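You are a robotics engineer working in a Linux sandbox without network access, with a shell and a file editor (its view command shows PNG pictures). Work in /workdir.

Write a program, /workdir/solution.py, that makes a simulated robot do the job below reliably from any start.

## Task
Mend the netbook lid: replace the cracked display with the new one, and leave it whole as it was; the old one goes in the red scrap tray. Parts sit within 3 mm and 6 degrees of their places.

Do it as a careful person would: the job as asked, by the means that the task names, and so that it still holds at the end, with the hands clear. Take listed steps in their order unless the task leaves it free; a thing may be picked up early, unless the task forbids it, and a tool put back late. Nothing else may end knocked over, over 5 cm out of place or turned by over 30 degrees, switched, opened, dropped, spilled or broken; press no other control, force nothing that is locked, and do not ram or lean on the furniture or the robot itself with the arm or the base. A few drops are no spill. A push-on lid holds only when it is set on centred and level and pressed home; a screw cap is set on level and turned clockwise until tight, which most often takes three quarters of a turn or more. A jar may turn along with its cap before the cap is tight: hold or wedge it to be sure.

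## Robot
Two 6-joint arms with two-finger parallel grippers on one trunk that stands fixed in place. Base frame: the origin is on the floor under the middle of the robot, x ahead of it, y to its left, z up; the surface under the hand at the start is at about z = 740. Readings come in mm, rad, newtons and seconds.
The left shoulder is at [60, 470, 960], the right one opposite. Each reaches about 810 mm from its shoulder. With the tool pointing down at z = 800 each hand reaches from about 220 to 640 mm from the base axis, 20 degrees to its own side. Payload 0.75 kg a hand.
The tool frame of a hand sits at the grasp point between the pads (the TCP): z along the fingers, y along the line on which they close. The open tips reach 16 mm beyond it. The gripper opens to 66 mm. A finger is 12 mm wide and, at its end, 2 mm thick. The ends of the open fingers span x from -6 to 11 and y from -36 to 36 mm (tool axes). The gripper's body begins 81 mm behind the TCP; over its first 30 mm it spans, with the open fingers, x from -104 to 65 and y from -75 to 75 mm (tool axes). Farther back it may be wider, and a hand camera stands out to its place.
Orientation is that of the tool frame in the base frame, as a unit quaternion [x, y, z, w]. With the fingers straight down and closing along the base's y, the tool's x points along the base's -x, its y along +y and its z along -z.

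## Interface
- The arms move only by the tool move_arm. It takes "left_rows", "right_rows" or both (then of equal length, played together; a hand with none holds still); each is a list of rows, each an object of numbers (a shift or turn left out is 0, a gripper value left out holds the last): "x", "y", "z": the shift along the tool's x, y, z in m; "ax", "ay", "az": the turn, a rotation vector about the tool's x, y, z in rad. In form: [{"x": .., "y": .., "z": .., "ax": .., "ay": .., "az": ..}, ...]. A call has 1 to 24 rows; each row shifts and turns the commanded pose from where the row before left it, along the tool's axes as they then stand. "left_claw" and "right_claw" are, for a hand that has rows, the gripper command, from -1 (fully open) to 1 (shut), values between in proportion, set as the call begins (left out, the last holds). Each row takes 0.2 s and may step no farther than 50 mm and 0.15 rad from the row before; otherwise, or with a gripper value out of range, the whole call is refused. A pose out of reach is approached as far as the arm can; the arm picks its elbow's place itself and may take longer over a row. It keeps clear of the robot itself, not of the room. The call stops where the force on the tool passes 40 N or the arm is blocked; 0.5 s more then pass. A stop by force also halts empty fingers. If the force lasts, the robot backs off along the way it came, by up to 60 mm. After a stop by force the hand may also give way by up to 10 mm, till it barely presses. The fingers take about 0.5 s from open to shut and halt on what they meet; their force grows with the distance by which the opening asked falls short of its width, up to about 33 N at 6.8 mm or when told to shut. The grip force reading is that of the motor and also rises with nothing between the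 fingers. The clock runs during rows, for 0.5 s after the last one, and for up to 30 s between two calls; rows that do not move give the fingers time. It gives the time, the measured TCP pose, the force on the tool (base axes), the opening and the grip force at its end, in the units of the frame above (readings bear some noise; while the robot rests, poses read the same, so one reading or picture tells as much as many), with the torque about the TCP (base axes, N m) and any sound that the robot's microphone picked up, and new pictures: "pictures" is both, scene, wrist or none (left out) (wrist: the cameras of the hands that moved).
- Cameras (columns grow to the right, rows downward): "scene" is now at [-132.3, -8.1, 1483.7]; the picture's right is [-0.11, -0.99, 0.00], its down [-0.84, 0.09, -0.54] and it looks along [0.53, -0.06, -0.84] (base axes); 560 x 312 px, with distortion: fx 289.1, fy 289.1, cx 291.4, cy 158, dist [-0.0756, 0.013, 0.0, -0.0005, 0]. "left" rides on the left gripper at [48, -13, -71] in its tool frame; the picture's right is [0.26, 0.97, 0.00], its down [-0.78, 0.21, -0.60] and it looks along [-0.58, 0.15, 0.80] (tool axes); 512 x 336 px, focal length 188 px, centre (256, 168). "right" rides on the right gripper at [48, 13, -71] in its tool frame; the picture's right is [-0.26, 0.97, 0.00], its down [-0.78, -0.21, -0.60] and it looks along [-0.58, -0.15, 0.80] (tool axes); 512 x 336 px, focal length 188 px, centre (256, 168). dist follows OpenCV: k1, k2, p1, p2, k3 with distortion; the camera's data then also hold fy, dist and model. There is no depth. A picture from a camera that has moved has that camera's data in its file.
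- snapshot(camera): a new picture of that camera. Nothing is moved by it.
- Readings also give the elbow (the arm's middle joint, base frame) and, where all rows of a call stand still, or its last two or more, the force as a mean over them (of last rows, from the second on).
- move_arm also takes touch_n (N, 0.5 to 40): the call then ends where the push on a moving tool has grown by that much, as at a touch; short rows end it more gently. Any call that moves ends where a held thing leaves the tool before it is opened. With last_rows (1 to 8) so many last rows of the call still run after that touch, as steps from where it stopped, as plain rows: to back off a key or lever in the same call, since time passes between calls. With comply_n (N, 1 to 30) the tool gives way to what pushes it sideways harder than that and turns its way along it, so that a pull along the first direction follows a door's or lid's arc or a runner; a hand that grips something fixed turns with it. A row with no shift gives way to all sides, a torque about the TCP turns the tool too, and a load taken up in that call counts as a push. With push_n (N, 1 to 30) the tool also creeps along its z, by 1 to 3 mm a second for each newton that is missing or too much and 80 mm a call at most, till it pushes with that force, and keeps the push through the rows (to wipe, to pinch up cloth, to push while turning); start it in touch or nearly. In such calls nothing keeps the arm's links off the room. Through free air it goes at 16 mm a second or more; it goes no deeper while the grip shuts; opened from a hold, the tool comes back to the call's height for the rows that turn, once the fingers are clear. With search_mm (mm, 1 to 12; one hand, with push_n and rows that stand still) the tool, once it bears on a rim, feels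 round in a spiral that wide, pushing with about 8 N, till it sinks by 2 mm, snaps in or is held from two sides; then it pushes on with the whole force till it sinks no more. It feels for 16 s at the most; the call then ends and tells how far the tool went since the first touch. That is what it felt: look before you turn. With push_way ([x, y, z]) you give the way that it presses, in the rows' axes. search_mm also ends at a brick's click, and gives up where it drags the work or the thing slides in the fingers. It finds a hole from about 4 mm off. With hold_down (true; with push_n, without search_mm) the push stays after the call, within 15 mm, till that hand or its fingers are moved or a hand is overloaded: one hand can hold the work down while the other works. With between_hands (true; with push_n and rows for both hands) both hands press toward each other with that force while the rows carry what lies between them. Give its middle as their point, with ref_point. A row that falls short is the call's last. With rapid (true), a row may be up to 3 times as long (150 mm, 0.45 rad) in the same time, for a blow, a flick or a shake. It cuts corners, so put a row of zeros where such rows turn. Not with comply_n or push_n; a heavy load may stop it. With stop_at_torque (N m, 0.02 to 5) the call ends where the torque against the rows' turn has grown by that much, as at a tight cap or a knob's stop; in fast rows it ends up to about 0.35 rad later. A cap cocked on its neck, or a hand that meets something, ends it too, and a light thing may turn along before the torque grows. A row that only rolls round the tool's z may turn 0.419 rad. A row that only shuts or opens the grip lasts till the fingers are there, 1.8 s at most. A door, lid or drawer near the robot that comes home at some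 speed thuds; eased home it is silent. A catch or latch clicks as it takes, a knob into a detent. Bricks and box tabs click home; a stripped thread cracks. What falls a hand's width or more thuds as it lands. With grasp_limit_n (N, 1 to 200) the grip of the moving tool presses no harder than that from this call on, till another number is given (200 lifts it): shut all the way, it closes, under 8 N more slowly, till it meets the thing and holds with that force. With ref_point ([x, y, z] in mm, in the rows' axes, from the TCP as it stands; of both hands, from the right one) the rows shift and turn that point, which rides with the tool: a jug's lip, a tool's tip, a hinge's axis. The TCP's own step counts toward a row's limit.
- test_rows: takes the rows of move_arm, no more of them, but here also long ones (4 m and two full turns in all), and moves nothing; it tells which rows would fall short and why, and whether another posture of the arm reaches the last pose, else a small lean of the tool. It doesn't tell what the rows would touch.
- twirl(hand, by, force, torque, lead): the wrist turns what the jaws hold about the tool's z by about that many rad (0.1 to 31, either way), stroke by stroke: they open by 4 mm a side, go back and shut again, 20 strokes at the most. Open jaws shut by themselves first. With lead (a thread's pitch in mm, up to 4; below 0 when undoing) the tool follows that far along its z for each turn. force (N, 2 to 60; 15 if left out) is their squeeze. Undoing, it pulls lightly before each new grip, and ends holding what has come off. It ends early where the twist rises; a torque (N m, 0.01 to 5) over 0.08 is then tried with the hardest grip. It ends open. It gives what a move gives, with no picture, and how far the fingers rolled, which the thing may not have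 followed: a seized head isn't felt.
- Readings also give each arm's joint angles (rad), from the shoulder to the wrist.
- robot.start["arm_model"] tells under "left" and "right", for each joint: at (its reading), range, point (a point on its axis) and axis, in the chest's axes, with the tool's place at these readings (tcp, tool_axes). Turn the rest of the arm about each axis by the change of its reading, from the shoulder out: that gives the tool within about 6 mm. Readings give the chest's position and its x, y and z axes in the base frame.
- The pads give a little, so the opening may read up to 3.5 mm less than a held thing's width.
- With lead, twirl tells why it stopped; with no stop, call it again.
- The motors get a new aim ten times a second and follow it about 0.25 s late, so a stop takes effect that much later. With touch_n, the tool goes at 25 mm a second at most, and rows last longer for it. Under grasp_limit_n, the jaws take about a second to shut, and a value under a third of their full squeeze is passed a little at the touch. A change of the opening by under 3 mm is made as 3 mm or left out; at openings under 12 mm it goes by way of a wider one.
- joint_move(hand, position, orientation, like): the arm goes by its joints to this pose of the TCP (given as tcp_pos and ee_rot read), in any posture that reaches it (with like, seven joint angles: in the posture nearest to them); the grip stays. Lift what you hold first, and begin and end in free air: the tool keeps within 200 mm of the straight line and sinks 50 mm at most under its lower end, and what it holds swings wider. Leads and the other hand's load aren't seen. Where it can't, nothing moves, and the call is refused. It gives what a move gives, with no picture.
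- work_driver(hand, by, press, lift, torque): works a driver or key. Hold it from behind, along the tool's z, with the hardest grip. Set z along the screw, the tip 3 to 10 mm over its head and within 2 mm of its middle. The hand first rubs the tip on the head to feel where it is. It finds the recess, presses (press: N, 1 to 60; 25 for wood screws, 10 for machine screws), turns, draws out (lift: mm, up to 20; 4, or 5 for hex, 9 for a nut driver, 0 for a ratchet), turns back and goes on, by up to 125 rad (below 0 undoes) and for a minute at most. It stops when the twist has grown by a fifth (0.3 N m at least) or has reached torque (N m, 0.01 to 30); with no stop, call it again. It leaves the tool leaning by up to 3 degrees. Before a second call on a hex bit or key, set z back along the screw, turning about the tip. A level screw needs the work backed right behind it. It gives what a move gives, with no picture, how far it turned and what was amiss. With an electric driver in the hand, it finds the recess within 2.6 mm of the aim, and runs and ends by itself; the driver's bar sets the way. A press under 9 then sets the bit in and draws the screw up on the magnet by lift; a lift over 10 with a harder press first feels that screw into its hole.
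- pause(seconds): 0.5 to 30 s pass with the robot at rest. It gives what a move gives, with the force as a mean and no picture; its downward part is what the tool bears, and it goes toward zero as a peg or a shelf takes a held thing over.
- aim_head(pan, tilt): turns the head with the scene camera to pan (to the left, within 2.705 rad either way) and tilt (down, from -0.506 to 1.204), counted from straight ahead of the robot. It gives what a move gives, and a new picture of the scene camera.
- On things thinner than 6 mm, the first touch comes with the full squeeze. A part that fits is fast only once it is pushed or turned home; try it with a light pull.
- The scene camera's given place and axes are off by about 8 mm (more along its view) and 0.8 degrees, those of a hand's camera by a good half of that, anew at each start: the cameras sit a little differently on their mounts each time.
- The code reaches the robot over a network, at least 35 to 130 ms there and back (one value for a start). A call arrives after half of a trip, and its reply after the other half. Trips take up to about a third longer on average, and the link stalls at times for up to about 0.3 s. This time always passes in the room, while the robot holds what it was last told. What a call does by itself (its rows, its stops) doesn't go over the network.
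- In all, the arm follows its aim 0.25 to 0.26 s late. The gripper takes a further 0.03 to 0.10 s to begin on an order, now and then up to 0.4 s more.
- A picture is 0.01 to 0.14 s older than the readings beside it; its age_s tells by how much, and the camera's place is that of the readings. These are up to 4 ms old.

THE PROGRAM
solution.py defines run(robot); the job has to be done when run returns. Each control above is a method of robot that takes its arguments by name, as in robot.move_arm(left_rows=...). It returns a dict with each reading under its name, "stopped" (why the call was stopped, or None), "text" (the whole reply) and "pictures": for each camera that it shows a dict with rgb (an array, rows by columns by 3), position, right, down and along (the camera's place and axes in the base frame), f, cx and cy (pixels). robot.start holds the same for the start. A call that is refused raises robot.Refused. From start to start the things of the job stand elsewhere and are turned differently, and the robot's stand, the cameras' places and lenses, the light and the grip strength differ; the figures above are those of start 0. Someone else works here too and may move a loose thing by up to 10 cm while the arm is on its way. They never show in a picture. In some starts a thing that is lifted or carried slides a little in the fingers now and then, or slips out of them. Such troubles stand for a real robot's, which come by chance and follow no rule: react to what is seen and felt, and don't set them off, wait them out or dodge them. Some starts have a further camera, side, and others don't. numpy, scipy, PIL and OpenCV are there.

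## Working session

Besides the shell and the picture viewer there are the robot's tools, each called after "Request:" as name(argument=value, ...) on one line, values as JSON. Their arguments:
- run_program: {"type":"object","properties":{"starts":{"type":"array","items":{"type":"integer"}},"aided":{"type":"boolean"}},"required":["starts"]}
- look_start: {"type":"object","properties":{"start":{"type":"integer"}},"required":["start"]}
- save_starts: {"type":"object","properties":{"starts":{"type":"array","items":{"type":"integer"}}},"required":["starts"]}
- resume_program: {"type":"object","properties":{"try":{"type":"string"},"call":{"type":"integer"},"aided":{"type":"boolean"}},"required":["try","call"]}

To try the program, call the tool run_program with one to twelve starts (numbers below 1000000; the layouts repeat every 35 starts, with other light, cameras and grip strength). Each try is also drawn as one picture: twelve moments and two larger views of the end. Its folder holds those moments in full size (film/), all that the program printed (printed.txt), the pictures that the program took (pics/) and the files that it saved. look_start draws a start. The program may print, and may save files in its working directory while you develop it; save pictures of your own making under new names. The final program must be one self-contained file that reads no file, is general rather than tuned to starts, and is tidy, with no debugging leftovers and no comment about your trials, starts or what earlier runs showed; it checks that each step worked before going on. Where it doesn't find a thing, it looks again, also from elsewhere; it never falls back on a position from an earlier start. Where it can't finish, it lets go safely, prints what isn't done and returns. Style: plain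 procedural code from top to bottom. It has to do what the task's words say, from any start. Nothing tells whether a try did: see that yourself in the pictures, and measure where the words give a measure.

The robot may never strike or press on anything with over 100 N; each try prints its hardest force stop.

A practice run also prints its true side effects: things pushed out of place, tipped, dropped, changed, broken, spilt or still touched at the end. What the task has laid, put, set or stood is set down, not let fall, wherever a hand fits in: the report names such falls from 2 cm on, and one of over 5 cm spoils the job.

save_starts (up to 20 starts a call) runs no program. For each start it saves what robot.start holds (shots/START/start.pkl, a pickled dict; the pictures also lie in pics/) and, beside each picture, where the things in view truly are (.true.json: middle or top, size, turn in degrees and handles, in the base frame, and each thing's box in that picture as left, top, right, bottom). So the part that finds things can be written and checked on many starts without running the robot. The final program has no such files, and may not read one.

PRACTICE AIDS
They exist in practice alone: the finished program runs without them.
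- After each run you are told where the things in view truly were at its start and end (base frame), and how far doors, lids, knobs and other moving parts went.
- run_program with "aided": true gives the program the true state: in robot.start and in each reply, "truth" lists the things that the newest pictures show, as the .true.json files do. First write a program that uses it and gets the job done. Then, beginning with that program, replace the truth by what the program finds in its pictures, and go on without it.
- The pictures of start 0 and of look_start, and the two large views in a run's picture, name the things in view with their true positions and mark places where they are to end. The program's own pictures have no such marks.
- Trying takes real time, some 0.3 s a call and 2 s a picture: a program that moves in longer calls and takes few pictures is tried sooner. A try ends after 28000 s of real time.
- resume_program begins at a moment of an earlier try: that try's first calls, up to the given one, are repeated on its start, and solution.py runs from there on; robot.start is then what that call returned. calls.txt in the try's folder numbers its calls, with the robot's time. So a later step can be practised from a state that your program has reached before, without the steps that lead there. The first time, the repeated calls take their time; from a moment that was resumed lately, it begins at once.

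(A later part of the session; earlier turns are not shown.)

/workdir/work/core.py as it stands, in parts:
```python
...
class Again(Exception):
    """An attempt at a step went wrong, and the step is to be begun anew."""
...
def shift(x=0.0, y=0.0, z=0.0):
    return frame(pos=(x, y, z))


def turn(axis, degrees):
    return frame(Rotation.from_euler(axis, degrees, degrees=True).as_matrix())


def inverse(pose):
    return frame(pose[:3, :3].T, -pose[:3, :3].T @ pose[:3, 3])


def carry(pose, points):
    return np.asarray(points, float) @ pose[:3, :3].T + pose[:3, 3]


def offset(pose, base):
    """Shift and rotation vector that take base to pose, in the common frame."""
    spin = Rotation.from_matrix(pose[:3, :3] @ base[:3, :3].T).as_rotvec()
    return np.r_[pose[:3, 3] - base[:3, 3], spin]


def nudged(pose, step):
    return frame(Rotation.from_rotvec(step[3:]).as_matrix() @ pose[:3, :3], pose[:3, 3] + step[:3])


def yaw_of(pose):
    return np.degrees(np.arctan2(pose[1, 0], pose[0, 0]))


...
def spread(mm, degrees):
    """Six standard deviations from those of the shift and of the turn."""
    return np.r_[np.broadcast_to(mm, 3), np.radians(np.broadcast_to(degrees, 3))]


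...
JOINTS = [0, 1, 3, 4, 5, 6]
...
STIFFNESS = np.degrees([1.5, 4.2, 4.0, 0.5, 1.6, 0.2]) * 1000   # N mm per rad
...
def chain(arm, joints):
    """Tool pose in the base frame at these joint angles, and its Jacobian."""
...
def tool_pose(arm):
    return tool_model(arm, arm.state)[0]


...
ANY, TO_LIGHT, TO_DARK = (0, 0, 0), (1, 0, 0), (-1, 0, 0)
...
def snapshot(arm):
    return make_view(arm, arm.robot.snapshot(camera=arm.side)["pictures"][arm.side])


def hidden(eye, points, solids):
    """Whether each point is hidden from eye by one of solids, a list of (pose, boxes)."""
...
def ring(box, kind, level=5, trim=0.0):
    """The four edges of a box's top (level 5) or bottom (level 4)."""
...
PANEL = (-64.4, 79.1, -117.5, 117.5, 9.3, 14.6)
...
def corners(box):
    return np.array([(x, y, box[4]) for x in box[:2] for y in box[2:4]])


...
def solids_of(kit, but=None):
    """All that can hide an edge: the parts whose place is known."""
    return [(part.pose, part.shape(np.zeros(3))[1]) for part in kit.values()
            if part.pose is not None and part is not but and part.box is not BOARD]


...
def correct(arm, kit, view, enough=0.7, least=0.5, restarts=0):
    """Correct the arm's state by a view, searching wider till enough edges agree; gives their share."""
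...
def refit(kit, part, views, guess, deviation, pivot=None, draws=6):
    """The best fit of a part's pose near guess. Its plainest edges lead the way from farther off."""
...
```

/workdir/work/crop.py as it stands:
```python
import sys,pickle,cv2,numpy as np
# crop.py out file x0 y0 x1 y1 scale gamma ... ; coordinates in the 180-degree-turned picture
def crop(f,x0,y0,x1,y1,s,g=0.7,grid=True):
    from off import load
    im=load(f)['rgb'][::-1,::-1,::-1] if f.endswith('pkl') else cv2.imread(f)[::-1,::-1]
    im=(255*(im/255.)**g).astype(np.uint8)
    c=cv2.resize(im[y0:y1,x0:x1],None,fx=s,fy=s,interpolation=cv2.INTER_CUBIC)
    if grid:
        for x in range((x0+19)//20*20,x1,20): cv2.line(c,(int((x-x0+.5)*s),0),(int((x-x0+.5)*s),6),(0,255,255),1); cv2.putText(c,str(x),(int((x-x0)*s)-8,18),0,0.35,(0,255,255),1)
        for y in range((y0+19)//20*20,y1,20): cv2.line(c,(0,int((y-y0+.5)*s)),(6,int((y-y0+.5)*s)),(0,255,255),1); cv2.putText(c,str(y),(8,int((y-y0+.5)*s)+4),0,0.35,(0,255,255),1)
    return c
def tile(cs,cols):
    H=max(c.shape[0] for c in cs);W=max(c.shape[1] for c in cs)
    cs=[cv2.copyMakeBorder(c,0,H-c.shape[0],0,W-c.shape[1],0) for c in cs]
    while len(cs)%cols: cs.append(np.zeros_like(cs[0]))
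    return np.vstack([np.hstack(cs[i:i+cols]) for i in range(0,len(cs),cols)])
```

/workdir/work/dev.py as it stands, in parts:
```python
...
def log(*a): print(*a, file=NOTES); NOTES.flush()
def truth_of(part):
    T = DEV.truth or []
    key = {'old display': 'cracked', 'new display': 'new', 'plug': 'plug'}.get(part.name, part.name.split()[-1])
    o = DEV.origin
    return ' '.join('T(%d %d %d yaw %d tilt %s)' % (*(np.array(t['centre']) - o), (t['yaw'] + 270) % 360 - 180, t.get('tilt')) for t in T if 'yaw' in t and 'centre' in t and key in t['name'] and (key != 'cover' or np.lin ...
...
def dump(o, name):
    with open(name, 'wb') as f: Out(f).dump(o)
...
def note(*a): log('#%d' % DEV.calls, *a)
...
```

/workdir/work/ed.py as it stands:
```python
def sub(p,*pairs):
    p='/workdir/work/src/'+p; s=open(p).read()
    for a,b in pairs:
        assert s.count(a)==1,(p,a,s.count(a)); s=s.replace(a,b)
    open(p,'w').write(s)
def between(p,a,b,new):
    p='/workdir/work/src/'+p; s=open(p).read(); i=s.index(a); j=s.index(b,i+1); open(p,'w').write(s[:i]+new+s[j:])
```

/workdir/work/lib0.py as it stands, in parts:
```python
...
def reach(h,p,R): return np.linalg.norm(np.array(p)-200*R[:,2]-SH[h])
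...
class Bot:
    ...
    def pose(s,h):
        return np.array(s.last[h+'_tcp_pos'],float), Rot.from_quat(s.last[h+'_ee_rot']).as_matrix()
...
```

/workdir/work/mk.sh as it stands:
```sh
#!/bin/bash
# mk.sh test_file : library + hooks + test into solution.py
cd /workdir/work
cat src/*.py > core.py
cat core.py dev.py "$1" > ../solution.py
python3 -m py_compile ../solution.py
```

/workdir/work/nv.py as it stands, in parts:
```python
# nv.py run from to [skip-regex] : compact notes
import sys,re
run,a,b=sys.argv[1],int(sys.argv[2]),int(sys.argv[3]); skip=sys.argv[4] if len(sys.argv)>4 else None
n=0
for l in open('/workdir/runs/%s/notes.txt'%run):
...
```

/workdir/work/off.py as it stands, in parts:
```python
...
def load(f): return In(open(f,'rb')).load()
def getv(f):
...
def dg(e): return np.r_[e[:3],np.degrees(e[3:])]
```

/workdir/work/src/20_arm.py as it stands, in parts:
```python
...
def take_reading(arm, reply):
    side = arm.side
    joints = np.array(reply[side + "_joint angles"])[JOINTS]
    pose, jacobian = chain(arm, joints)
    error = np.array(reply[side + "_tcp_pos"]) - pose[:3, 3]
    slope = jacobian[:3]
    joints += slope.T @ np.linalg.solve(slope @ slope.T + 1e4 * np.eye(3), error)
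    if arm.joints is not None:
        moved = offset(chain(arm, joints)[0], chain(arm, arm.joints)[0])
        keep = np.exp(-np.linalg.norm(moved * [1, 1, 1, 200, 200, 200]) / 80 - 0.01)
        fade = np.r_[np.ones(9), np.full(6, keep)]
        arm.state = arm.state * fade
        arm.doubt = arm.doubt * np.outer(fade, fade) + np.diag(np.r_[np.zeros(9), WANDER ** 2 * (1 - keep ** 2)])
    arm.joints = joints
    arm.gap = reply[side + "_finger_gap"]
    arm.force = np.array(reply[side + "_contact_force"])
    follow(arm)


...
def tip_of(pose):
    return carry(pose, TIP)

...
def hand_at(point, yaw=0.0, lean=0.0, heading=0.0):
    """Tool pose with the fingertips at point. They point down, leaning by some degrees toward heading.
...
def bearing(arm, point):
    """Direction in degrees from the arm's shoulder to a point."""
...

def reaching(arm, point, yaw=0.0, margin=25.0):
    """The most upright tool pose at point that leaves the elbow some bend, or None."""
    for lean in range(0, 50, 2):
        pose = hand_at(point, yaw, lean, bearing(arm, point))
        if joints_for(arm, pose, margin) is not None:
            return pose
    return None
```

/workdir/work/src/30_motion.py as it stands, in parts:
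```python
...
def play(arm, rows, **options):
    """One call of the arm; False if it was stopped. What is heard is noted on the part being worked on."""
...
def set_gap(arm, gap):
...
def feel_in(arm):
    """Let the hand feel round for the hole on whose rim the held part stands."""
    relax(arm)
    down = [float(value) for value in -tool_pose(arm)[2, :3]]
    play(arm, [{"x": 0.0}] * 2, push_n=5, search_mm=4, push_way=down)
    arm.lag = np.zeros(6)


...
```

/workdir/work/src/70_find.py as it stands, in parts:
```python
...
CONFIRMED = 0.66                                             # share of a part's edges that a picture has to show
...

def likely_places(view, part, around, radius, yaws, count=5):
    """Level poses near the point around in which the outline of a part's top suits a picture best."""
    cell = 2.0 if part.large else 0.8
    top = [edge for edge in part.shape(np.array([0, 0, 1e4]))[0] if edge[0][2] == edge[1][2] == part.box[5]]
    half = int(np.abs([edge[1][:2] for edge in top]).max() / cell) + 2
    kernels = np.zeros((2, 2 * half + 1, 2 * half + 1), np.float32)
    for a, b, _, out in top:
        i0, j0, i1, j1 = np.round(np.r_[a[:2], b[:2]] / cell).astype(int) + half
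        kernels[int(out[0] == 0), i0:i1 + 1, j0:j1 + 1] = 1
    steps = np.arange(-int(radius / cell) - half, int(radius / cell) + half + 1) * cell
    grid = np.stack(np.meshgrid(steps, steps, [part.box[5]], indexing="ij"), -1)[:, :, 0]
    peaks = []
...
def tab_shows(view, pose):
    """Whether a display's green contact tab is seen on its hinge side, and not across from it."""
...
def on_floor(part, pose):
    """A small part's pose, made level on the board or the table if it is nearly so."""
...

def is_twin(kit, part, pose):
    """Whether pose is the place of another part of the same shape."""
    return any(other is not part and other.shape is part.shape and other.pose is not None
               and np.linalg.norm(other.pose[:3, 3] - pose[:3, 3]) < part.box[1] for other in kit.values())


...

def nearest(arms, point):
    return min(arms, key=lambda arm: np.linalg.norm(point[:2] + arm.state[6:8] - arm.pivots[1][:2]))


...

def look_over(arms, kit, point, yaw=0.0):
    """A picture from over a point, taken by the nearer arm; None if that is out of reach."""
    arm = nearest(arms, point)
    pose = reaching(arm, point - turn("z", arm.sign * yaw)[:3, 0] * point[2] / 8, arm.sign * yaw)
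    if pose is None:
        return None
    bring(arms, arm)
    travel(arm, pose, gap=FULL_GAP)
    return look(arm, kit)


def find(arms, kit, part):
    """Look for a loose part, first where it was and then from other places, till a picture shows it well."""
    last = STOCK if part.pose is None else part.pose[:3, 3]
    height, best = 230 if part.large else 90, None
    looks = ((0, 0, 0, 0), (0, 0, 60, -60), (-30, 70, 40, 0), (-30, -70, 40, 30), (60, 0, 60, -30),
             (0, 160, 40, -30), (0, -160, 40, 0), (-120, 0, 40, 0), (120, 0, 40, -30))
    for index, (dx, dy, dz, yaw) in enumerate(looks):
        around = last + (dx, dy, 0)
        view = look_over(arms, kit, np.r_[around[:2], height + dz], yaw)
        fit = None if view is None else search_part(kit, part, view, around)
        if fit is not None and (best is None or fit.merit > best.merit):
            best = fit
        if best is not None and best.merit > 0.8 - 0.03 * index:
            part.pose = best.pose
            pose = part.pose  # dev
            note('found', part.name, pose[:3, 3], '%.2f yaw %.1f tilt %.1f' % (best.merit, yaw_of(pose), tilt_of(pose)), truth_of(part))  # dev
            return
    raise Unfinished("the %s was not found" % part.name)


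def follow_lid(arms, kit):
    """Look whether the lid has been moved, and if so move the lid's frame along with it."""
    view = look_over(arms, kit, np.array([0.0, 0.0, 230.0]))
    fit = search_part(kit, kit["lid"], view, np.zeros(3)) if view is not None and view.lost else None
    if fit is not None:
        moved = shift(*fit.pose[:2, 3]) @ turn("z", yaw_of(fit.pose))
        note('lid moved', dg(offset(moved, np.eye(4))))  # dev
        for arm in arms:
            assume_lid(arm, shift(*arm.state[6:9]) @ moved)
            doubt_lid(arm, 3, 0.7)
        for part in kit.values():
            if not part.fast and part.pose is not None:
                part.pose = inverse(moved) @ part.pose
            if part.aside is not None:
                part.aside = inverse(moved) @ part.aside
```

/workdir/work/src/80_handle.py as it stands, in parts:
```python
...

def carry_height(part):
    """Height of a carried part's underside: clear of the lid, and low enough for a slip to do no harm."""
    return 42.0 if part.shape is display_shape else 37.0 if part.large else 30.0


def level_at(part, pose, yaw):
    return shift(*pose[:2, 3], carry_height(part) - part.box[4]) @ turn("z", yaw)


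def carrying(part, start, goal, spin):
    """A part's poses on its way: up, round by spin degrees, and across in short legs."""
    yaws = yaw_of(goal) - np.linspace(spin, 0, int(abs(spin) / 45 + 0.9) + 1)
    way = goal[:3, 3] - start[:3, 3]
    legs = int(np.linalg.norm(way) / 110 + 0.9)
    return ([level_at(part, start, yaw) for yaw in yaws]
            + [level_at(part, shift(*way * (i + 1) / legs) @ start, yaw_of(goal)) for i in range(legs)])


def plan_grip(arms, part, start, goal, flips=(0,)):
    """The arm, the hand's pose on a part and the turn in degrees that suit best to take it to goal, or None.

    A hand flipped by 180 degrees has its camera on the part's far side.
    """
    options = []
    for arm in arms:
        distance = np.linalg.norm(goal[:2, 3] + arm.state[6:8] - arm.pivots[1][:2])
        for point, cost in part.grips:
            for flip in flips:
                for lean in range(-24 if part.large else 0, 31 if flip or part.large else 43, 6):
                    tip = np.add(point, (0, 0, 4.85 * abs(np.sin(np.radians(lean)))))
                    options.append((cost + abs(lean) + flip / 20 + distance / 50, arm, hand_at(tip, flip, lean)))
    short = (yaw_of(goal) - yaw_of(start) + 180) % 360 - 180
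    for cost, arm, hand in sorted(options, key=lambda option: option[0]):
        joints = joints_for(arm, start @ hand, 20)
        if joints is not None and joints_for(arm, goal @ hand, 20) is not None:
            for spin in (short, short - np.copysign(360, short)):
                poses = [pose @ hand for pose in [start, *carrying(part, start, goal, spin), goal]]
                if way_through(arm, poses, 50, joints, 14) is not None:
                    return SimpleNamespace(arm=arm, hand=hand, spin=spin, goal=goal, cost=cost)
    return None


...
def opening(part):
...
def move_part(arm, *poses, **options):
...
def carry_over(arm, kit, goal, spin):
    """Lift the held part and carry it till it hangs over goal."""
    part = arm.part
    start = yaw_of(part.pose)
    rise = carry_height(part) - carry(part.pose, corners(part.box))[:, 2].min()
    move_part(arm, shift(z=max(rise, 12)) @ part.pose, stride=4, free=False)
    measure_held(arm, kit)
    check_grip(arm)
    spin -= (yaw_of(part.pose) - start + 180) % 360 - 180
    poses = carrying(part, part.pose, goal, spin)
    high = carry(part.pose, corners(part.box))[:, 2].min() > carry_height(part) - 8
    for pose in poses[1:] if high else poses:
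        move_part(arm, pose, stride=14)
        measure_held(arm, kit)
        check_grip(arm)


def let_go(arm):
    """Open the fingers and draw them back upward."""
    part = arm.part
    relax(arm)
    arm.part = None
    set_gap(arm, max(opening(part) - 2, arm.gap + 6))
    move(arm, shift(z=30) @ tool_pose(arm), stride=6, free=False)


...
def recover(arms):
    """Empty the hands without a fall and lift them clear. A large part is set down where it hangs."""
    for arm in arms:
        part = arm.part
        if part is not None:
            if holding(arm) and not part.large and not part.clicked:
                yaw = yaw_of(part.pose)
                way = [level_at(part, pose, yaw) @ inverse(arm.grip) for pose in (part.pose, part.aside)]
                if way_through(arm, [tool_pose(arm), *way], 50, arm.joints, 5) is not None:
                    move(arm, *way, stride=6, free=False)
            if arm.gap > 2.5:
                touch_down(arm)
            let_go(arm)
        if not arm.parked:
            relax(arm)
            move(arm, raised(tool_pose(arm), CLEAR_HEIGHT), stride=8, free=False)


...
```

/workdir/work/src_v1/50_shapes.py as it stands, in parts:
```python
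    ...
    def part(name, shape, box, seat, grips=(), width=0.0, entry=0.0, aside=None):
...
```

```bash
cd /workdir/work; python3 - <<'E'
import pickle
L=pickle.load(open('../runs/028_start56/log.pkl','rb'))
for n,name,kw,r in L:
    if 496<=n<=513 or 533<=n<=535:
        print(n,r['t'],len(kw.get('left_rows',[])),kw.get('left_claw'),r['left_tcp_pos'],r['left_contact_force'],r['left_finger_gap'],repr(r.get('heard')))
E
grep -h "HEARD" ../runs/02[5-8]*/notes.txt | sed 's/.*HEARD//' | sort | uniq -c; cat cl.py
```

```text
496 864.6 2 None [393.7, 110.5, 787.6] [0.9, -0.4, 0.5] 29.0 None
497 882.9 2 None [394.5, 111.8, 777.7] [0.5, 0.2, 6.4] 29.0 None
498 885.1 8 None [394.7, 111.7, 776.2] [4.6, -3.4, 22.3] 29.0 'snap'
499 886.2 2 None [394.5, 111.5, 776.5] [1.6, -0.7, 9.8] 29.0 None
500 887.9 4 -0.24242424242424243 [390.8, 115.3, 768.7] [1.3, -1.1, 5.5] 41.2 None
501 890.1 8 None [381.2, 117.4, 785.7] [-0.5, 0.2, -3.5] 41.2 'pop'
503 892.3 6 None [375.1, 121.0, 818.9] [-0.8, 1.0, -2.4] 41.2 None
504 893.5 3 0.0 [391.4, 111.2, 829.2] [-5.0, 4.1, 0.6] 33.3 None
505 894.8 3 None [393.8, 108.8, 818.3] [0.6, 0.4, 2.0] 33.3 None
507 896.7 4 1.0 [393.7, 109.3, 816.9] [0.1, -2.3, 1.5] 0.0 None
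508 898.4 5 None [395.4, 109.5, 796.1] [-0.8, 0.2, 1.7] 0.0 None
509 901.0 10 None [395.5, 110.2, 789.5] [1.0, -1.7, 16.0] 0.0 None
510 903.3 8 None [395.3, 110.1, 789.3] [-1.4, 1.1, 19.2] 0.0 None
511 905.5 8 None [395.5, 110.2, 789.2] [1.8, -2.3, 27.1] 0.0 None
512 907.8 8 None [395.6, 110.2, 789.0] [2.2, -3.1, 34.2] 0.0 None
513 908.8 2 None [395.2, 110.1, 789.8] [0.2, -0.4, 3.1] 0.0 None
533 935.2 3 None [394.5, 111.1, 778.7] [0.1, -0.6, 1.5] 42.9 None
534 936.8 4 1.0 [394.4, 110.7, 778.6] [1.3, -0.7, 2.9] 29.4 None
535 938.9 7 None [394.4, 110.0, 798.5] [0.2, -0.1, -3.5] 29.4 'pop'
    103  pop
     99  snap
# cl.py run from to : calls
import pickle,sys,numpy as np
np.set_printoptions(suppress=True,linewidth=170,precision=2)
for n,name,kw,o in pickle.load(open('../runs/%s/log.pkl'%sys.argv[1],'rb')):
    if int(sys.argv[2])<=n<=int(sys.argv[3]):
        s='left' if 'left_rows' in kw else 'right'; R=np.array([[r.get(k,0) for k in ('x','y','z','ax','ay','az')] for r in kw[s+'_rows']])
        print(n,s[0],len(R),'sum',(R.sum(0)[:3]*1000).round(),'t',o['t'],'pos',np.round(o[s+'_tcp_pos']),'q',np.array(o[s+'_joint angles'])[[0,1,3,4,5,6]],'F',np.round(o[s+'_contact_force']),(o['stopped'] or '')[:70],[k[:60]+':'+str(v)[:80] for k,v in o.items() if not k.startswith(('left','right','chest','t','stopped','head'))] or '')
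```

```bash
cd /workdir/work; python3 nv.py 028_start52 368 392; echo;  python3 nv.py 028_start60 303 325; echo; python3 nv.py 028_start62 236 312 'search'; echo; python3 nv.py 028_start63 275 310
```

```text
#370 final left cover .97 [.43 .35 .13 -0.1 .02 .11] True T(-97 92 19 yaw 0 tilt 0)
#370 misfit 0.6 0.2
== checkpoint 9 call 370 t 561.0
#374 search right cover 1.0/28
#374 found right cover [-161.9 -79.5 17.0] 1 yaw -0.7 tilt 0 T(-157 -79 9 yaw 0 tilt 0)
#374 plan right cover right [-1.7 0 -10.5] [0 0 -1.0] spin 1
#377 rest right cover .00 0 [0 0 .03 0 .02 0 ]
#377 AGAIN the right cover is not where it was
#383 search right cover .00/0 .96/28 .80/12 .50/6 .64/9 .53/18 .65/15 .52/12 .40/12
#383 found right cover [-184.8 -168 17.0] 1 yaw -13.8 tilt 0 T(-180 -168 9 yaw -15 tilt 0)
#383 plan right cover right [-1.7 0 -10.5] [0 0 -1.0] spin 14
#386 rest right cover .86 30 [-0.1 -0.1 0 .01 .06 -0.4] T(-180 -168 9 yaw -15 tilt 0)
#388 rest right cover 1 45 [-0.1 .25 -0.1 0 0 .31] T(-180 -168 9 yaw -15 tilt 0)
#392 at grip [.81 -0.7 -0.2 0 -0.1 -0.1]

#306 search plug .87/28
#306 found plug [-157.1 .74 10.5] .87 yaw 0 tilt 0 T(-157 1 5 yaw 0 tilt 0)
#306 plan plug right [-1 0 -6.0] [0 0 -1.0] spin -0
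#309 rest plug .88 37 [.12 .23 0 0 0 0] T(-157 1 5 yaw 0 tilt 0)
#311 rest plug .00 0 [0 0 0 0 0 0 ] T(-131 17 5 yaw 2 tilt 0)
#311 AGAIN the plug is not where it was
#317 search plug .00/0 1.0/24 .58/7 .25/3 .61/17 .62/20 .83/19 .44/11 .64/16
#317 found plug [-130.5 17 10.5 ] 1 yaw 1.9 tilt 0 T(-131 17 5 yaw 2 tilt 0)
#317 plan plug right [-1 0 -6.0] [0 0 -1.0] spin -2
#320 rest plug .86 36 [-0.5 -0.2 .02 0 0 0.2 ] T(-131 17 5 yaw 2 tilt 0)
#322 rest plug .98 56 [.22 .13 0 0 0 -0.2] T(-131 17 5 yaw 2 tilt 0)
#325 at grip [.03 -0.1 .54 0 .06 0]

#238 wide .72 steady .72
#238 held new display .72 84 gap 5.6 change [-0.1 .72 -5 2.2 .68 .04] pose [-66.1 -318.1 27.6 -0.1 3.2 -163.8] T(-67 -318 44 yaw -164 tilt 2)
#240 wide .75 steady .73
#240 held new display .74 86 gap 5.6 change [-0.1 .01 -0.4 .11 .17 0 ] pose [-67.7 -317 29.6 -0.4 .51 -163.7] T(-68 -316 47 yaw -164 tilt 0)
#242 held new display .83 95 gap 5.6 change [.37 -0.2 .76 -0.4 0 .19] pose [-65.3 -320.4 31.3 -0.1 .48 157.3] T(-66 -318 47 yaw 157 tilt 0)
#244 held new display .91 106 gap 5.6 change [.17 0.2 -1.1 .11 -0.6 -0.1] pose [-65 -318.6 29 -0.6 -0.5 117.9] T(-65 -316 46 yaw 118 tilt 0)
#246 held new display .81 95 gap 5.6 change [.02 .08 -0.1 .04 .02 0] pose [-66.8 -316.9 34.2 .43 .25 78.5] T(-66 -315 51 yaw 78 tilt 1)
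#248 wide .66 steady .51
#248 held new display .67 79 gap 5.9 change [2 1 -6.2 1.7 -4.7 .75] pose [-65.3 -313.5 28.4 .22 -5.3 40.3] T(-65 -314 31 yaw 39 tilt 8)
#248 AGAIN the new display has slid in the fingers
#273 found new display [-70.5 -316 -2.8] .80 yaw 40.1 tilt 1.5 T(-68 -313 14 yaw 40 tilt 0)
#273 plan new display right [7 -120.7 14.6] [0 0 -1.0] spin -40
#276 rest new display .83 101 [.81 1.2 .94 -0.1 .43 -0.2] T(-68 -313 14 yaw 40 tilt 0)
#280 rest new display .82 122 [.05 .21 .52 0 .07 .01] T(-68 -313 14 yaw 40 tilt 0)
#284 at grip [-0.1 .89 -1.2 -0.1 -0.1 0.2 ]
#287 wide .82 steady .63
#287 held new display .82 101 gap 5.6 change [-2.4 -2.5 -6.3 -3 .87 .26] pose [-73.7 -318.8 25.3 -1.8 1.3 40.4] T(-70 -314 39 yaw 40 tilt 3)
#289 held new display .81 100 gap 5.6 change [.05 -0.1 -0.6 -0.2 -0.2 0 ] pose [-74.9 -319.5 30.2 -0.5 .14 40.7] T(-71 -316 44 yaw 40 tilt 1)
#291 held new display .85 104 gap 5.6 change [-0.1 .06 .31 .15 -0.1 0.1 ] pose [-74.1 -318.2 35.8 .16 -0.3 0.4 ] T(-70 -318 50 yaw 0 tilt 1)
#293 wide .14 steady .11
#293 held new display .11 14 gap 6.6 change [-0.1 .14 .68 .34 0 .05] pose [-38.6 -270.6 20.1 -2.9 1.5 -3.2] T(-46 -271 25 yaw 2 tilt 8)
#293 AGAIN the new display is not seen in the hand

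#278 rest bezel .95 116 [.26 .01 0 .01 -0.4 .08] T(5 581 0 yaw 0 tilt 0)
#280 at grip [-0.1 .53 .85 .03 -0.1 -0.2]
#283 held bezel .88 84 gap 20 change [.28 0 .44 -0.3 -0.2 .08] pose [7.5 582.4 25.3 -0.1 .22 0.3 ] T(5 582 44 yaw 0 tilt 0)
#285 held bezel .88 84 gap 20 change [0 0 .05 -0.1 0 0] pose [5.3 485.8 23.6 -0.1 .29 0 ] T(3 485 43 yaw 0 tilt 0)
#287 held bezel .86 83 gap 20 change [.04 .09 -0.5 0.2 .01 .01] pose [5.3 391.1 21.7 .48 -0.2 -0.3] T(3 390 42 yaw 0 tilt 1)
#289 held bezel .81 77 gap 20 change [.02 -0.1 -0.4 -0.2 .37 .06] pose [2.2 292 19.8 .57 .33 .05] T(0 291 35 yaw 0 tilt 3)
#291 wide .28 steady .22
#291 held bezel .22 21 gap 20.2 change [-0.4 -0.2 .05 -0.1 .01 -0.1] pose [11.8 237.2 12.6 2.5 1.1 2.2] T(4 237 28 yaw 0 tilt 2)
#291 AGAIN the bezel is not seen in the hand
#305 search bezel .75/181 .63/93 .56/66 .74/99 .56/113 .76/181 .59/149 .66/131 .49/112
#305 found bezel [4.5 237.7 5.8] .85 yaw -0.1 tilt 2.1 T(5 237 26 yaw 0 tilt 2)
#305 plan bezel left [-3 122.4 17.3] [0 0 -1.0] spin 0
#307 rest bezel .92 144 [.99 .54 -1.4 -0.6 -0.1 0.1 ] T(5 237 26 yaw 0 tilt 2)
#309 rest bezel .98 120 [0 -0.4 .34 .08 .15 -0.2] T(5 237 26 yaw 0 tilt 2)
```

```bash
cd /workdir/work; ls ../runs/028_start56 | grep -v "^v0\|cp_"; grep -n "search_mm" ../runs/02[3-8]*/calls.txt | cut -c1-330 | head -30; python3 - <<'E'
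import pickle,glob,numpy as np
np.set_printoptions(suppress=True,linewidth=170,precision=1)
for f in sorted(glob.glob('../runs/02[3-8]*/log.pkl')):
    L=pickle.load(open(f,'rb'))
    for i,(n,name,kw,r) in enumerate(L):
        if 'search_mm' in kw:
            s='left' if 'left_rows' in kw else 'right'
            print(f[8:20],n,'dt %.1f'%(r['t']-L[i-1][3]['t']),np.array(r[s+'_tcp_pos'])-L[i-1][3][s+'_tcp_pos'],r[s+'_contact_force'],r['stopped'],[ (k,v) for k,v in r.items() if not k.startswith(('left','right','chest','t','stopped','head'))])
E
```

```text
calls.txt
film
film.png
log.pkl
notes.txt
pics
printed.txt
solution.py
027_start31/ 424 dt 18.0 [-0.6 -0.2 -9.6] [5.8, 9.8, 1.8] None []
027_start34/ 347 dt 18.5 [ -1.3   0.9 -10.3] [2.1, -0.5, 1.9] stopped in row 2 (left hand): it sank and bears again, or is held from two sides; the commanded pose is now the measured one []
027_start34/ 350 dt 17.4 [ 0.5  0.1 -1.4] [-4.0, 5.8, 5.1] None []
027_start37/ 342 dt 6.7 [ 0.5  0.3 -9.5] [0.8, -0.3, 4.4] stopped in row 2 (left hand): it sank and bears again, or is held from two sides; the commanded pose is now the measured one []
027_start37/ 371 dt 4.0 [  0.8   0.2 -10.2] [1.0, -0.2, 3.9] stopped in row 2 (left hand): it sank and bears again, or is held from two sides; the commanded pose is now the measured one []
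027_start45/ 414 dt 5.1 [  0.7   0.  -10. ] [1.5, -0.9, 5.3] stopped in row 2 (left hand): it sank and bears again, or is held from two sides; the commanded pose is now the measured one []
028_start51/ 363 dt 4.3 [  0.4  -0.1 -10. ] [-1.5, 1.3, 2.2] stopped in row 2 (left hand): it sank and bears again, or is held from two sides; the commanded pose is now the measured one []
028_start51/ 396 dt 18.2 [ 0.   0.2 -9.2] [-5.9, -8.4, 6.0] None []
028_start52/ 364 dt 18.9 [-0.8  0.8 -9.7] [1.3, 2.8, 7.2] None []
028_start56/ 497 dt 18.3 [ 0.8  1.3 -9.9] [0.5, 0.2, 6.4] None [('stops so far', 1)]
028_start56/ 556 dt 16.9 [2.3 1.2 0.4] [6.4, -5.1, 5.0] None [('stops so far', 1)]
028_start56/ 570 dt 10.1 [-0.8  1.7 -7.3] [0.8, -0.2, 3.2] stopped in row 2 (left hand): it sank and bears again, or is held from two sides; the commanded pose is now the measured one [('stops so far', 1)]
028_start56/ 573 dt 17.3 [-0.4  1.7 -2.1] [8.7, -6.2, 7.6] None [('stops so far', 1)]
028_start60/ 429 dt 6.0 [ 0.7 -0.5 -9.8] [2.1, -3.5, 4.3] stopped in row 2 (left hand): it sank and bears again, or is held from two sides; the commanded pose is now the measured one []
028_start61/ 355 dt 9.0 [ -0.1   1.2 -10.5] [0.8, 0.3, 2.9] stopped in row 2 (left hand): it sank and bears again, or is held from two sides; the commanded pose is now the measured one []
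028_start64/ 362 dt 8.8 [ -0.2   0.4 -10.3] [-0.1, 0.2, 3.0] stopped in row 2 (left hand): it sank and bears again, or is held from two sides; the commanded pose is now the measured one []
```

```bash
cd /workdir/runs; python3 - <<'E'
import pickle,glob,re,collections
c=collections.Counter()
for f in sorted(glob.glob('*/log.pkl')):
    try: L=pickle.load(open(f,'rb'))
    except Exception: continue
    for e in L:
        try: n,name,kw,r=e
        except Exception: continue
        if r.get('stopped'): c[(tuple(k for k in kw if 'rows' not in k and 'claw' not in k), re.sub(r'[\d.]+|left|right','',r['stopped']))]+=1
for k,v in c.most_common(): print(v,k)
E
grep -h -i "touch" */printed.txt | head -5 | cut -c1-250; sed -n 495,499p 028_start56/calls.txt | cut -c1-300
```

```text
13 (('push_n', 'search_mm', 'push_way'), 'stopped in row  ( hand): it sank and bears again, or is held from two sides; the commanded pose is now the measured one')
11 ((), 'stopped in row  ( hand): the held thing  the tool; the commanded pose is now the measured one')
5 (('touch_n',), "stopped in row  ( hand): the force on the tool changed by as much as was asked; the commanded pose now lies on the row's line, as far along as the tool got")
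4 ((), 'stopped in row  ( hand): the force on the tool passed its limit at  N (the readings are from after the stop); the commanded pose is now the measured one')
3 ((), 'stopped in row  ( hand): the arm was blocked; the commanded pose is now the measured one')
1 ((), 'stopped in row  ( hand): the arm was blocked (hand on something outside); the commanded pose is now the measured one')
  -> [ 0.71  0.17  0.15 -0.09 -0.28 -0.  ] [0.7 0.1 4.1] 3.5s stopped in row 2 (left hand): it sank and bears again, or is held from two sides; the commanded pose is now the measured one None {'t': 514.6, "left joints allow a turn about the tool's z 
  -> [ 0.57  0.27  0.06 -0.44 -0.42  0.47] [ 1.1 -2.   8. ] 18.2s None None {'t': 541.5, "left joints allow a turn about the tool's z of": [3.84, -2.269], 'the left tool went since the first touch': [0.0, -0.3, -0.3]}
  -> [ 0.29  0.58 -0.96 -0.53 -0.26 -0.08] [ 0.6 -1.5  2. ] 3.5s stopped in row 2 (left hand): it sank and bears again, or is held from two sides; the commanded pose is now the measured one snap {'t': 554.8, "left joints allow a turn about the tool's
  -> [ 0.65  0.04  0.3  -0.12 -0.13  0.24] [-0.1 -0.5  5. ] 17.1s stopped in row 2 (left hand): it sank and bears again, or is held from two sides; the commanded pose is now the measured one None {'t': 582.9, "left joints allow a turn about the tool'
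  -> [ 0.01  0.64  0.56 -3.35 -1.61  0.17] [0.  0.4 2.5] 8.5s stopped in row 2 (left hand): it sank and bears again, or is held from two sides; the commanded pose is now the measured one None {'t': 607.4, "left joints allow a turn about the tool's z 
495 863.6 s move_arm
496 864.6 s move_arm
497 882.9 s move_arm
498 885.1 s move_arm
499 886.2 s move_arm
```

```bash
cd /workdir/work; cat > lagw.py <<'E'
from off import *
import sys
X=[];Y=[]
for run in sorted(glob.glob('../runs/028_start5[1-6]')):
    L={n:r for n,_,_,r in pickle.load(open(run+'/log.pkl','rb'))}
    prev={}
    for f in sorted(glob.glob(run+'/v0*.pkl')):
        d=load(f); a=d['arm']; n=max(k for k in L if k<d['call']); r=L[n]
        W=np.r_[r[a.side+'_contact_force'],np.array(r[a.side+'_ft_torque'])*1000]
        est=-chain(a,a.joints)[1].T@W/STIFFNESS
        if a.part is None: X.append(np.degrees(est)); Y.append(np.degrees(a.lag))
X=np.array(X);Y=np.array(Y); print(len(X))
for j in range(6):
    p=np.polyfit(X[:,j],Y[:,j],1); print(j,p,'sd lag %.2f resid %.2f'%(Y[:,j].std(),(Y[:,j]-np.polyval(p,X[:,j])).std()))
a=load('../runs/028_start56/v0502l.pkl')['arm']
L={n:r for n,_,_,r in pickle.load(open('../runs/028_start56/log.pkl','rb'))}
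J=chain(a,np.array(L[497]['left_joint angles'])[JOINTS])[1]
for n in range(494,506):
    if n in L:
        r=L[n]; W=np.r_[r['left_contact_force'],np.array(r['left_ft_torque'])*1000]; est=-J.T@W/STIFFNESS; print(n,W,np.degrees(est),dg(J@est))
E
python3 lagw.py; grep -n "heard\|touch" ../runs/028_start56/printed.txt | head
```

```text
287
0 [0.47 0.05] sd lag 0.26 resid 0.25
1 [1.59 0.35] sd lag 0.69 resid 0.62
2 [ 1.02 -0.  ] sd lag 0.42 resid 0.26
3 [ 0.02 -0.02] sd lag 0.20 resid 0.20
4 [-0.03 -0.01] sd lag 0.22 resid 0.21
5 [0.73 0.02] sd lag 0.26 resid 0.20
494 [  2.8  -2.8  -2.7 -90.    0.   20. ] [ 0.06 -0.13  0.22 -0.1   0.5  -0.12] [-2.15  1.81 -0.06  0.48  0.35 -0.26]
495 [  -2.     0.7    5.1 -120.   -90.     0. ] [-0.32  0.55  0.19 -0.35 -0.09  0.02] [ 0.81  4.46 -5.54  0.66  0.25  0.13]
496 [   0.9   -0.4    0.5 -150.   -80.     0. ] [0.13 0.14 0.16 0.02 0.22 0.01] [-2.42  0.84 -1.96  0.36  0.38 -0.11]
497 [  0.5   0.2   6.4 -30.  -90.  -30. ] [0.14 0.78 0.45 0.17 0.15 0.19] [-5.38  3.15 -8.7   0.89  1.08  0.14]
498 [ 4.6 -3.4 22.3 50.  20.  80. ] [ 0.4   2.83  1.96 -0.11  0.93 -0.4 ] [-19.87  16.   -33.38   4.18   3.89  -0.89]
499 [  1.6  -0.7   9.8   0.  -40.   50. ] [ 0.26  1.22  0.79  0.05  0.34 -0.23] [ -8.87   5.78 -14.1    1.67   1.64  -0.47]
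500 [  1.3  -1.1   5.5 150.   30.    0. ] [0.07 0.68 0.48 0.1  0.2  0.01] [-4.81  3.78 -8.08  0.92  1.01  0.  ]
501 [ -0.5   0.2  -3.5 -50.    0.   20. ] [-0.06 -0.42 -0.26 -0.1  -0.08 -0.11] [ 2.9  -1.88  4.8  -0.49 -0.6  -0.1 ]
503 [ -0.8   1.   -2.4 -50.   10.  -60. ] [-0.01 -0.33 -0.27  0.08 -0.17  0.28] [ 2.29 -2.55  4.08 -0.6  -0.46  0.35]
504 [ -5.    4.1   0.6  10.  -30.   30. ] [-0.26 -0.2  -0.57 -0.16 -0.78 -0.13] [ 6.95 -3.26  4.54 -1.01 -1.2   0.06]
505 [  0.6   0.4   2.   10.   50.  -40. ] [0.21 0.23 0.13 0.18 0.01 0.18] [-2.76 -0.36 -2.53  0.16  0.38  0.08]
```

```bash
cd /workdir/work; cat > heldev.py <<'E'
from off import *
import sys, re
from multiprocessing import Pool
def centre(p,pose):
    c={'cover':(4.4,0,-8.5),'plug':(0,0,-5.25)}[p.name.split()[-1]]
    return carry(pose,c)
def one(run):
    out=[]; cps={int(m.group(1)):int(m.group(2)) for m in re.finditer(r'checkpoint (\d+) call (\d+)',open(run+'/notes.txt').read())}
    g0=None; org=None
    for f in sorted(glob.glob(run+'/v0*.pkl')):
        d=load(f); a=d['arm']
        for t in d['truth'] or []:
            if t['name']=='blue kit board' and org is None: org=np.array([t['centre'][0]+35,t['centre'][1],745])
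        if a.part is None or a.part.large or d['call']<cps.get(6,1e9):
            if g0 is not None and a.part is None: out.append(last)
            g0=None; continue
        arm,kit,v,d=getv(f); p=arm.part
        if g0 is None: g0=arm.grip.copy(); ga=g0
        correct(arm,kit,v); T=tool_pose(arm); pads=T@shift(3,0,12)
        steady=spread((0.8,0.1,0.6),(0.2,2,0.2))
        chainfit=refit(kit,p,[v],p.pose,steady,pads); anch=refit(kit,p,[v],T@g0,steady,pads)
        tight=refit(kit,p,[v],T@g0,spread((0.6,0.1,0.4),(0.2,0.7,0.2)),pads)
        key=p.name.split()[-1]
        c=[np.array(t['centre'])-org for t in d['truth'] if key in t['name'] and 'centre' in t]
        if not c: g0=None; continue
        c=min(c,key=lambda c:np.linalg.norm(c-p.pose[:3,3]))
        last=(run[8:],d['call'],p.name,arm.side,*[centre(p,q)-c for q in (T@g0,chainfit.pose,anch.pose,tight.pose)],chainfit.share,anch.share,tight.share)
    return out
if __name__=='__main__':
    R=sum(Pool(8).map(one,[r for r in sorted(glob.glob('../runs/02[5-8]*')) if '56' not in r and '_start62' not in r and r!='../runs/025_start9']),[])
    pickle.dump(R,open('held.pkl','wb'))
    for n in ('left cover','right cover','plug'):
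        for s in ('left','right'):
            S=[r for r in R if r[2]==n and r[3]==s]
            if S:
                print(n,s,len(S))
                for i,t in zip(range(4,8),('none','chain','anchor','tight')):
                    E=np.array([r[i] for r in S]); print('  ',t,E.mean(0),E.std(0), np.mean([r[i+3] for r in S]).round(2) if i>4 else '')
E
nproc; time python3 heldev.py
```

```text
2
left cover left 18
   none [ 0.2   0.31 -0.85] [0.64 0.27 1.39] 
   chain [ 0.35  0.31 -0.81] [0.58 0.27 0.84] 0.95
   anchor [ 0.36  0.31 -0.73] [0.59 0.27 1.27] 0.91
   tight [ 0.3   0.31 -0.79] [0.65 0.27 1.33] 0.85
left cover right 4
   none [-0.27  0.14 -0.78] [0.66 0.13 0.68] 
   chain [ 0.08  0.14 -0.82] [0.41 0.13 0.52] 0.85
   anchor [-0.01  0.14 -0.74] [0.39 0.13 0.56] 0.86
   tight [-0.07  0.14 -0.74] [0.43 0.13 0.64] 0.83
right cover left 3
   none [-0.1  -0.35 -1.13] [0.64 0.31 0.06] 
   chain [ 0.54 -0.35 -1.02] [0.38 0.31 0.29] 0.96
   anchor [ 0.39 -0.35 -0.78] [0.25 0.31 0.25] 0.97
   tight [-0.05 -0.35 -1.07] [0.7  0.31 0.03] 0.64
right cover right 19
   none [-0.16 -0.28 -0.68] [0.84 0.35 0.66] 
   chain [ 0.4  -0.28 -0.86] [0.59 0.35 0.71] 0.9
   anchor [ 0.04 -0.28 -0.65] [0.86 0.35 0.57] 0.83
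   tight [-0.02 -0.28 -0.65] [0.77 0.35 0.63] 0.8
plug left 10
   none [-0.51 -0.19 -0.31] [0.56 0.34 0.66] 
   chain [ 0.26 -0.19 -0.04] [0.4  0.34 0.47] 0.91
   anchor [ 0.18 -0.19 -0.04] [0.43 0.34 0.53] 0.91
   tight [-0.02 -0.19 -0.14] [0.73 0.34 0.61] 0.86
plug right 12
   none [ 0.05 -0.04 -0.3 ] [0.81 0.55 0.83] 
   chain [ 0.16 -0.06 -0.31] [0.76 0.55 0.6 ] 0.91
   anchor [-0.02 -0.04 -0.29] [0.5  0.55 0.76] 0.89
   tight [ 0.13 -0.04 -0.25] [0.81 0.55 0.8 ] 0.86
real	0m36.192s
user	1m7.119s
sys	0m1.334s
```

```bash
cd /workdir/work; cp -r src src_v2; python3 - <<'E'
from ed import *
sub('20_arm.py',
('''    arm.force = np.array(reply[side + "_contact_force"])
''','''    wrench = np.r_[reply[side + "_contact_force"], np.multiply(reply[side + "_ft_torque"], 1000)]
    arm.strain = -jacobian.T @ wrench / STIFFNESS            # how far the commands lie beyond the joints
    arm.force = np.array(reply[side + "_contact_force"])  # dev
'''),
('''def reaching(arm, point, yaw=0.0, margin=25.0):
    """The most upright tool pose at point that leaves the elbow some bend, or None."""
    for lean in range(0, 50, 2):
        pose = hand_at(point, yaw, lean, bearing(arm, point))
''','''def reaching(arm, point, yaw=0.0, margin=25.0, back=0.0):
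    """The most upright tool pose that leaves the elbow some bend, or None. The fingers end back mm short of point."""
    for lean in range(0, 50, 2):
        pose = hand_at(point, yaw, lean, bearing(arm, point)) @ shift(z=-back)
'''))
sub('30_motion.py',
('''    play(arm, [{"x": 0.0}] * 2, push_n=5, search_mm=4, push_way=down)
    arm.lag = np.zeros(6)
''','''    bias = arm.lag - arm.strain
    stopped = not play(arm, [{"x": 0.0}] * 2, push_n=5, search_mm=4, push_way=down)
    arm.lag = np.zeros(6) if stopped else bias + arm.strain
'''))
between('70_find.py','def is_twin','def nearest','''def is_possible(kit, part, pose):
    """Whether a part can rest at pose: not in the place of its twin, not sunk into the lid, and not in the air."""
    for other in kit.values():
        if other is not part and other.shape is part.shape and other.pose is not None:
            if np.linalg.norm(other.pose[:3, 3] - pose[:3, 3]) < part.box[1]:
                return False
    if part.large:
        rim = carry(pose, np.concatenate([np.linspace(a, b, 150) for a, b, _, _ in ring(part.box, ANY)])) + (0, 0, 2)
        return not hidden(np.array([0, 0, 1e4]), rim, solids_of({"lid": kit["lid"]}, part)).any()
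    base = carry(pose, corners(part.box))
    return base[:, 2].min() < 6 or hidden(np.array([0, 0, -1e4]), base, solids_of(kit, part)).any()


def search_part(kit, part, view, around):
    """The fit of a resting part that suits a picture best, or None.

    A display that has not been seen before may lie either way round; its tab tells which.
    """
    known = part.pose is not None
    fits = [refit(kit, part, [view], on_floor(part, part.pose), part.freedom / 3)] if known else []
    if not fits or fits[0].merit < 0.85:
        yaws = np.arange(-90, 90, 3 if part.large else 8) + (yaw_of(part.pose) if known else 0)
        places = []
        for floor in (0, 16) if part.grips else (part.box[4],):
            places += likely_places(view, part, np.r_[around[:2], floor - part.box[4]], yaws)
        if not known:
            places += [pose @ shift(PANEL[0] + PANEL[1]) @ turn("z", 180) for pose in places]
        fits += [refit(kit, part, [view], pose, part.freedom, draws=2) for pose in places]
    note('search', part.name, ' '.join('%.2f/%d' % (f.merit, f.count) for f in fits))  # dev
    fits = [fit for fit in fits if fit.count > (50 if part.large else 12) and is_possible(kit, part, fit.pose)]
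    fits.sort(key=lambda fit: -fit.merit)
    fits = [fit for fit in fits if known or tab_shows(view, fit.pose)]
    deviation = part.freedom / 2 if part.large else spread((3, 3, 0.5), (0.5, 0.5, 5))
    fits = [refit(kit, part, [view], on_floor(part, fit.pose), deviation) for fit in fits[:3]]
    return max((fit for fit in fits if fit.merit > CONFIRMED), key=lambda fit: fit.merit, default=None)


''')
sub('70_find.py',
('''def likely_places(view, part, around, radius, yaws, count=5):
    """Level poses near the point around in which the outline of a part's top suits a picture best."""
    cell = 2.0 if part.large else 0.8
''','''def likely_places(view, part, around, yaws):
    """Level poses near the point around in which the outline of a part's top suits a picture best."""
    cell, radius, count = (2.0, 170, 3) if part.large else (0.8, 130, 4)
'''),
('''def look_over(arms, kit, point, yaw=0.0):
    """A picture from over a point, taken by the nearer arm; None if that is out of reach."""
    arm = nearest(arms, point)
    pose = reaching(arm, point - turn("z", arm.sign * yaw)[:3, 0] * point[2] / 8, arm.sign * yaw)
''','''def look_over(arms, kit, point, distance, yaw=0.0):
    """A picture of a point of the board from that far, taken by the nearer arm; None if that is out of reach."""
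    arm = nearest(arms, point)
    aim = np.r_[point[:2], 0] - turn("z", arm.sign * yaw)[:3, 0] * distance / 8
    pose = reaching(arm, aim, arm.sign * yaw, back=distance)
'''),
('look_over(arms, kit, np.r_[around[:2], height + dz], yaw)','look_over(arms, kit, around, height + dz, yaw)'),
('look_over(arms, kit, np.array([0.0, 0.0, 230.0]))','look_over(arms, kit, np.zeros(3), 230)'))
between('80_handle.py','def carry_height','def plan_grip','''def carry_height(part):
    """Height of a carried part's underside: clear of the lid, and low enough for a slip to do no harm."""
    return 42.0 if part.large else 30.0


def aloft(part, hand, pose, yaw):
    """A part's carrying pose over pose. The free end of a large one may droop unseen, so it is held a little high."""
    pitch = -3 * np.sign(tip_of(hand)[1]) if part.large else 0
    return shift(*pose[:2, 3], carry_height(part) - part.box[4]) @ turn("z", yaw) @ turn("x", pitch)


def carrying(part, hand, start, goal, spin):
    """A part's poses on its way: up, round by spin degrees, and across in short legs."""
    yaws = yaw_of(goal) - np.linspace(spin, 0, int(abs(spin) / 45 + 0.9) + 1)
    way = goal[:3, 3] - start[:3, 3]
    legs = int(np.linalg.norm(way) / 110 + 0.9)
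    return ([aloft(part, hand, start, yaw) for yaw in yaws]
            + [aloft(part, hand, shift(*way * (i + 1) / legs) @ start, yaw_of(goal)) for i in range(legs)])


''')
sub('80_handle.py',
('*carrying(part, start, goal, spin)','*carrying(part, hand, start, goal, spin)'),
('''    poses = carrying(part, part.pose, goal, spin)
    high = carry(part.pose, corners(part.box))[:, 2].min() > carry_height(part) - 8
    for pose in poses[1:] if high else poses:
        move_part(arm, pose, stride=14)
''','''    for pose in carrying(part, inverse(arm.grip), part.pose, goal, spin)[1:]:
        here = aloft(part, inverse(arm.grip), part.pose, yaw_of(part.pose))
        if (carry(here, corners(part.box)) - carry(part.pose, corners(part.box)))[:, 2].max() > 6:
            move_part(arm, here, stride=6)
        move_part(arm, pose, stride=14)
'''),
('''    set_gap(arm, max(opening(part) - 2, arm.gap + 6))
''','''    set_gap(arm, max(opening(part) - 2, arm.gap + 6) if part.large else part.width + 20)
'''),
('''                yaw = yaw_of(part.pose)
                way = [level_at(part, pose, yaw) @ inverse(arm.grip) for pose in (part.pose, part.aside)]
''','''                hand = inverse(arm.grip)
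                way = [aloft(part, hand, pose, yaw_of(part.pose)) @ hand for pose in (part.pose, part.aside)]
'''))
E
./mk.sh t12.py; cat pl.py; python3 pl.py 2>&1 | tail -40
```

```text
from off import *
from lay import L
import time
def d(plan):
    if plan is None: return 'NONE'
    a,h,sp=plan.arm,plan.hand,plan.spin; return '%s(%d,%d) L%d%s%s'%(a.side[0],*tip_of(h)[:2].round(),round(np.degrees(np.arcsin(h[0,2]))),' flip'*int(h[0,0]>0),' sp%d'%sp if abs(sp)>1 else '')
for s,T in L.items():
    st=load('../shots/%d/start.pkl'%s); arms=[new_arm(SimpleNamespace(start=st),x) for x in ('left','right')]
    lid=np.array(T['netbook lid']['centre'][:2]+[745.])
    for a in arms: a.state[6:9]=lid
    kit=new_kit(); n=T['new display']; out=[]; t=time.time()
    kit['new display'].pose=shift(*(np.array(n['centre'])-lid))@turn('z',n['yaw']+90)@shift(-3.8,0,-15.6)
    for name,p in kit.items():
        if not p.large or not p.grips or (name!='new display' and s not in (0,2,4,7,9,15)): continue
        goal={'new display':p.seat,'old display':TRAY_PLACE@IN_TRAY}.get(name,p.aside)
        def full(goal):
            plan=plan_grip(arms,p,p.pose,goal)
            if plan: return d(plan)
            try: plan=plan_stop(arms,p,goal)
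            except Unfinished: return 'IMPOSSIBLE'
            return 'STOP%s '%plan.goal[:2,3].round()+d(plan)+' then '+d(plan_grip(arms,p,plan.goal,goal))
        o=full(goal)
        if p.aside is not None: p.pose=goal; o+=' / '+full(p.seat)
        out.append(name[:7]+':'+o)
    if len(out)>1 or 'L0' not in out[0] or 'STOP' in out[0]: print(s,'; '.join(out),'%.1fs'%(time.time()-t))
0 bezel:l(-3,122) L0 / l(-3,122) L0; old dis:l(7,121) L0; new dis:r(7,-121) L0 sp19 0.1s
2 bezel:l(-3,122) L0 / l(-3,122) L0; old dis:l(7,121) L0; new dis:STOP[ -35. -142.] r(7,-121) L0 sp92 then l(7,121) L0 2.7s
4 bezel:l(-3,122) L0 / l(-3,122) L0; old dis:l(7,121) L0; new dis:r(7,-121) L12 sp-182 0.2s
5 new dis:STOP[ -75. -336.] r(7,121) L0 sp30 then r(7,-121) L0 sp115 8.1s
7 bezel:l(-3,122) L6 / l(-3,122) L6; old dis:l(7,121) L12; new dis:r(7,-121) L0 sp62 0.1s
9 bezel:l(-22,122) L18 / l(-22,122) L18; old dis:STOP[-22.  60.] r(7,-121) L0 then l(7,121) L0; new dis:r(7,-121) L0 sp132 1.6s
10 new dis:STOP[ -52. -171.] r(7,-121) L0 sp92 then l(7,121) L0 2.4s
11 new dis:STOP[ -71. -302.] r(7,121) L0 sp30 then r(7,-121) L0 sp108 8.0s
13 new dis:STOP[ -90. -341.] r(7,121) L0 sp30 then r(7,-121) L0 sp115 8.3s
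15 bezel:STOP[  0. 117.] r(-3,-122) L6 then l(-3,122) L18 / STOP[  0. 176.] l(-3,122) L6 then r(-3,-122) L18; old dis:STOP[-50. 135.] r(7,-121) L0 then l(7,121) L0; new dis:r(7,-121) L0 sp89 5.4s
18 new dis:STOP[ -79. -321.] r(7,121) L0 sp30 then r(7,-121) L12 sp96 3.9s
26 new dis:r(-8,-121) L-6 sp122 0.1s
30 new dis:r(7,-121) L12 sp83 0.0s
34 new dis:r(7,-121) L12 sp62 0.1s
```

```bash
cd /workdir/work; cat > t13.py <<'E'
RESUME = None
_move_part = move_part
DONE = set()
def move_part(arm, *poses, **options):
    part = arm.part
    key = (part.name, float(poses[-1][0, 3]) > -130)
    if options.get('stride') == 14 and not part.large and key not in DONE:
        DONE.add(key)
        share = np.random.default_rng(int(abs(arm.robot.start['left_tcp_pos'][0]) * 10) + len(DONE)).uniform(0.1, 1)
        _move_part(arm, nudged(part.pose, offset(poses[-1], part.pose) * share), **options)
        here = part.pose[:3, 3].round()
        set_gap(arm, 55); set_gap(arm, 0); snapshot(arm)
        print('DROP', part.name, here, truth_of(part))
        raise Again('dropped')
    _move_part(arm, *poses, **options)
E
./mk.sh t13.py
```

```text
(no output)
```

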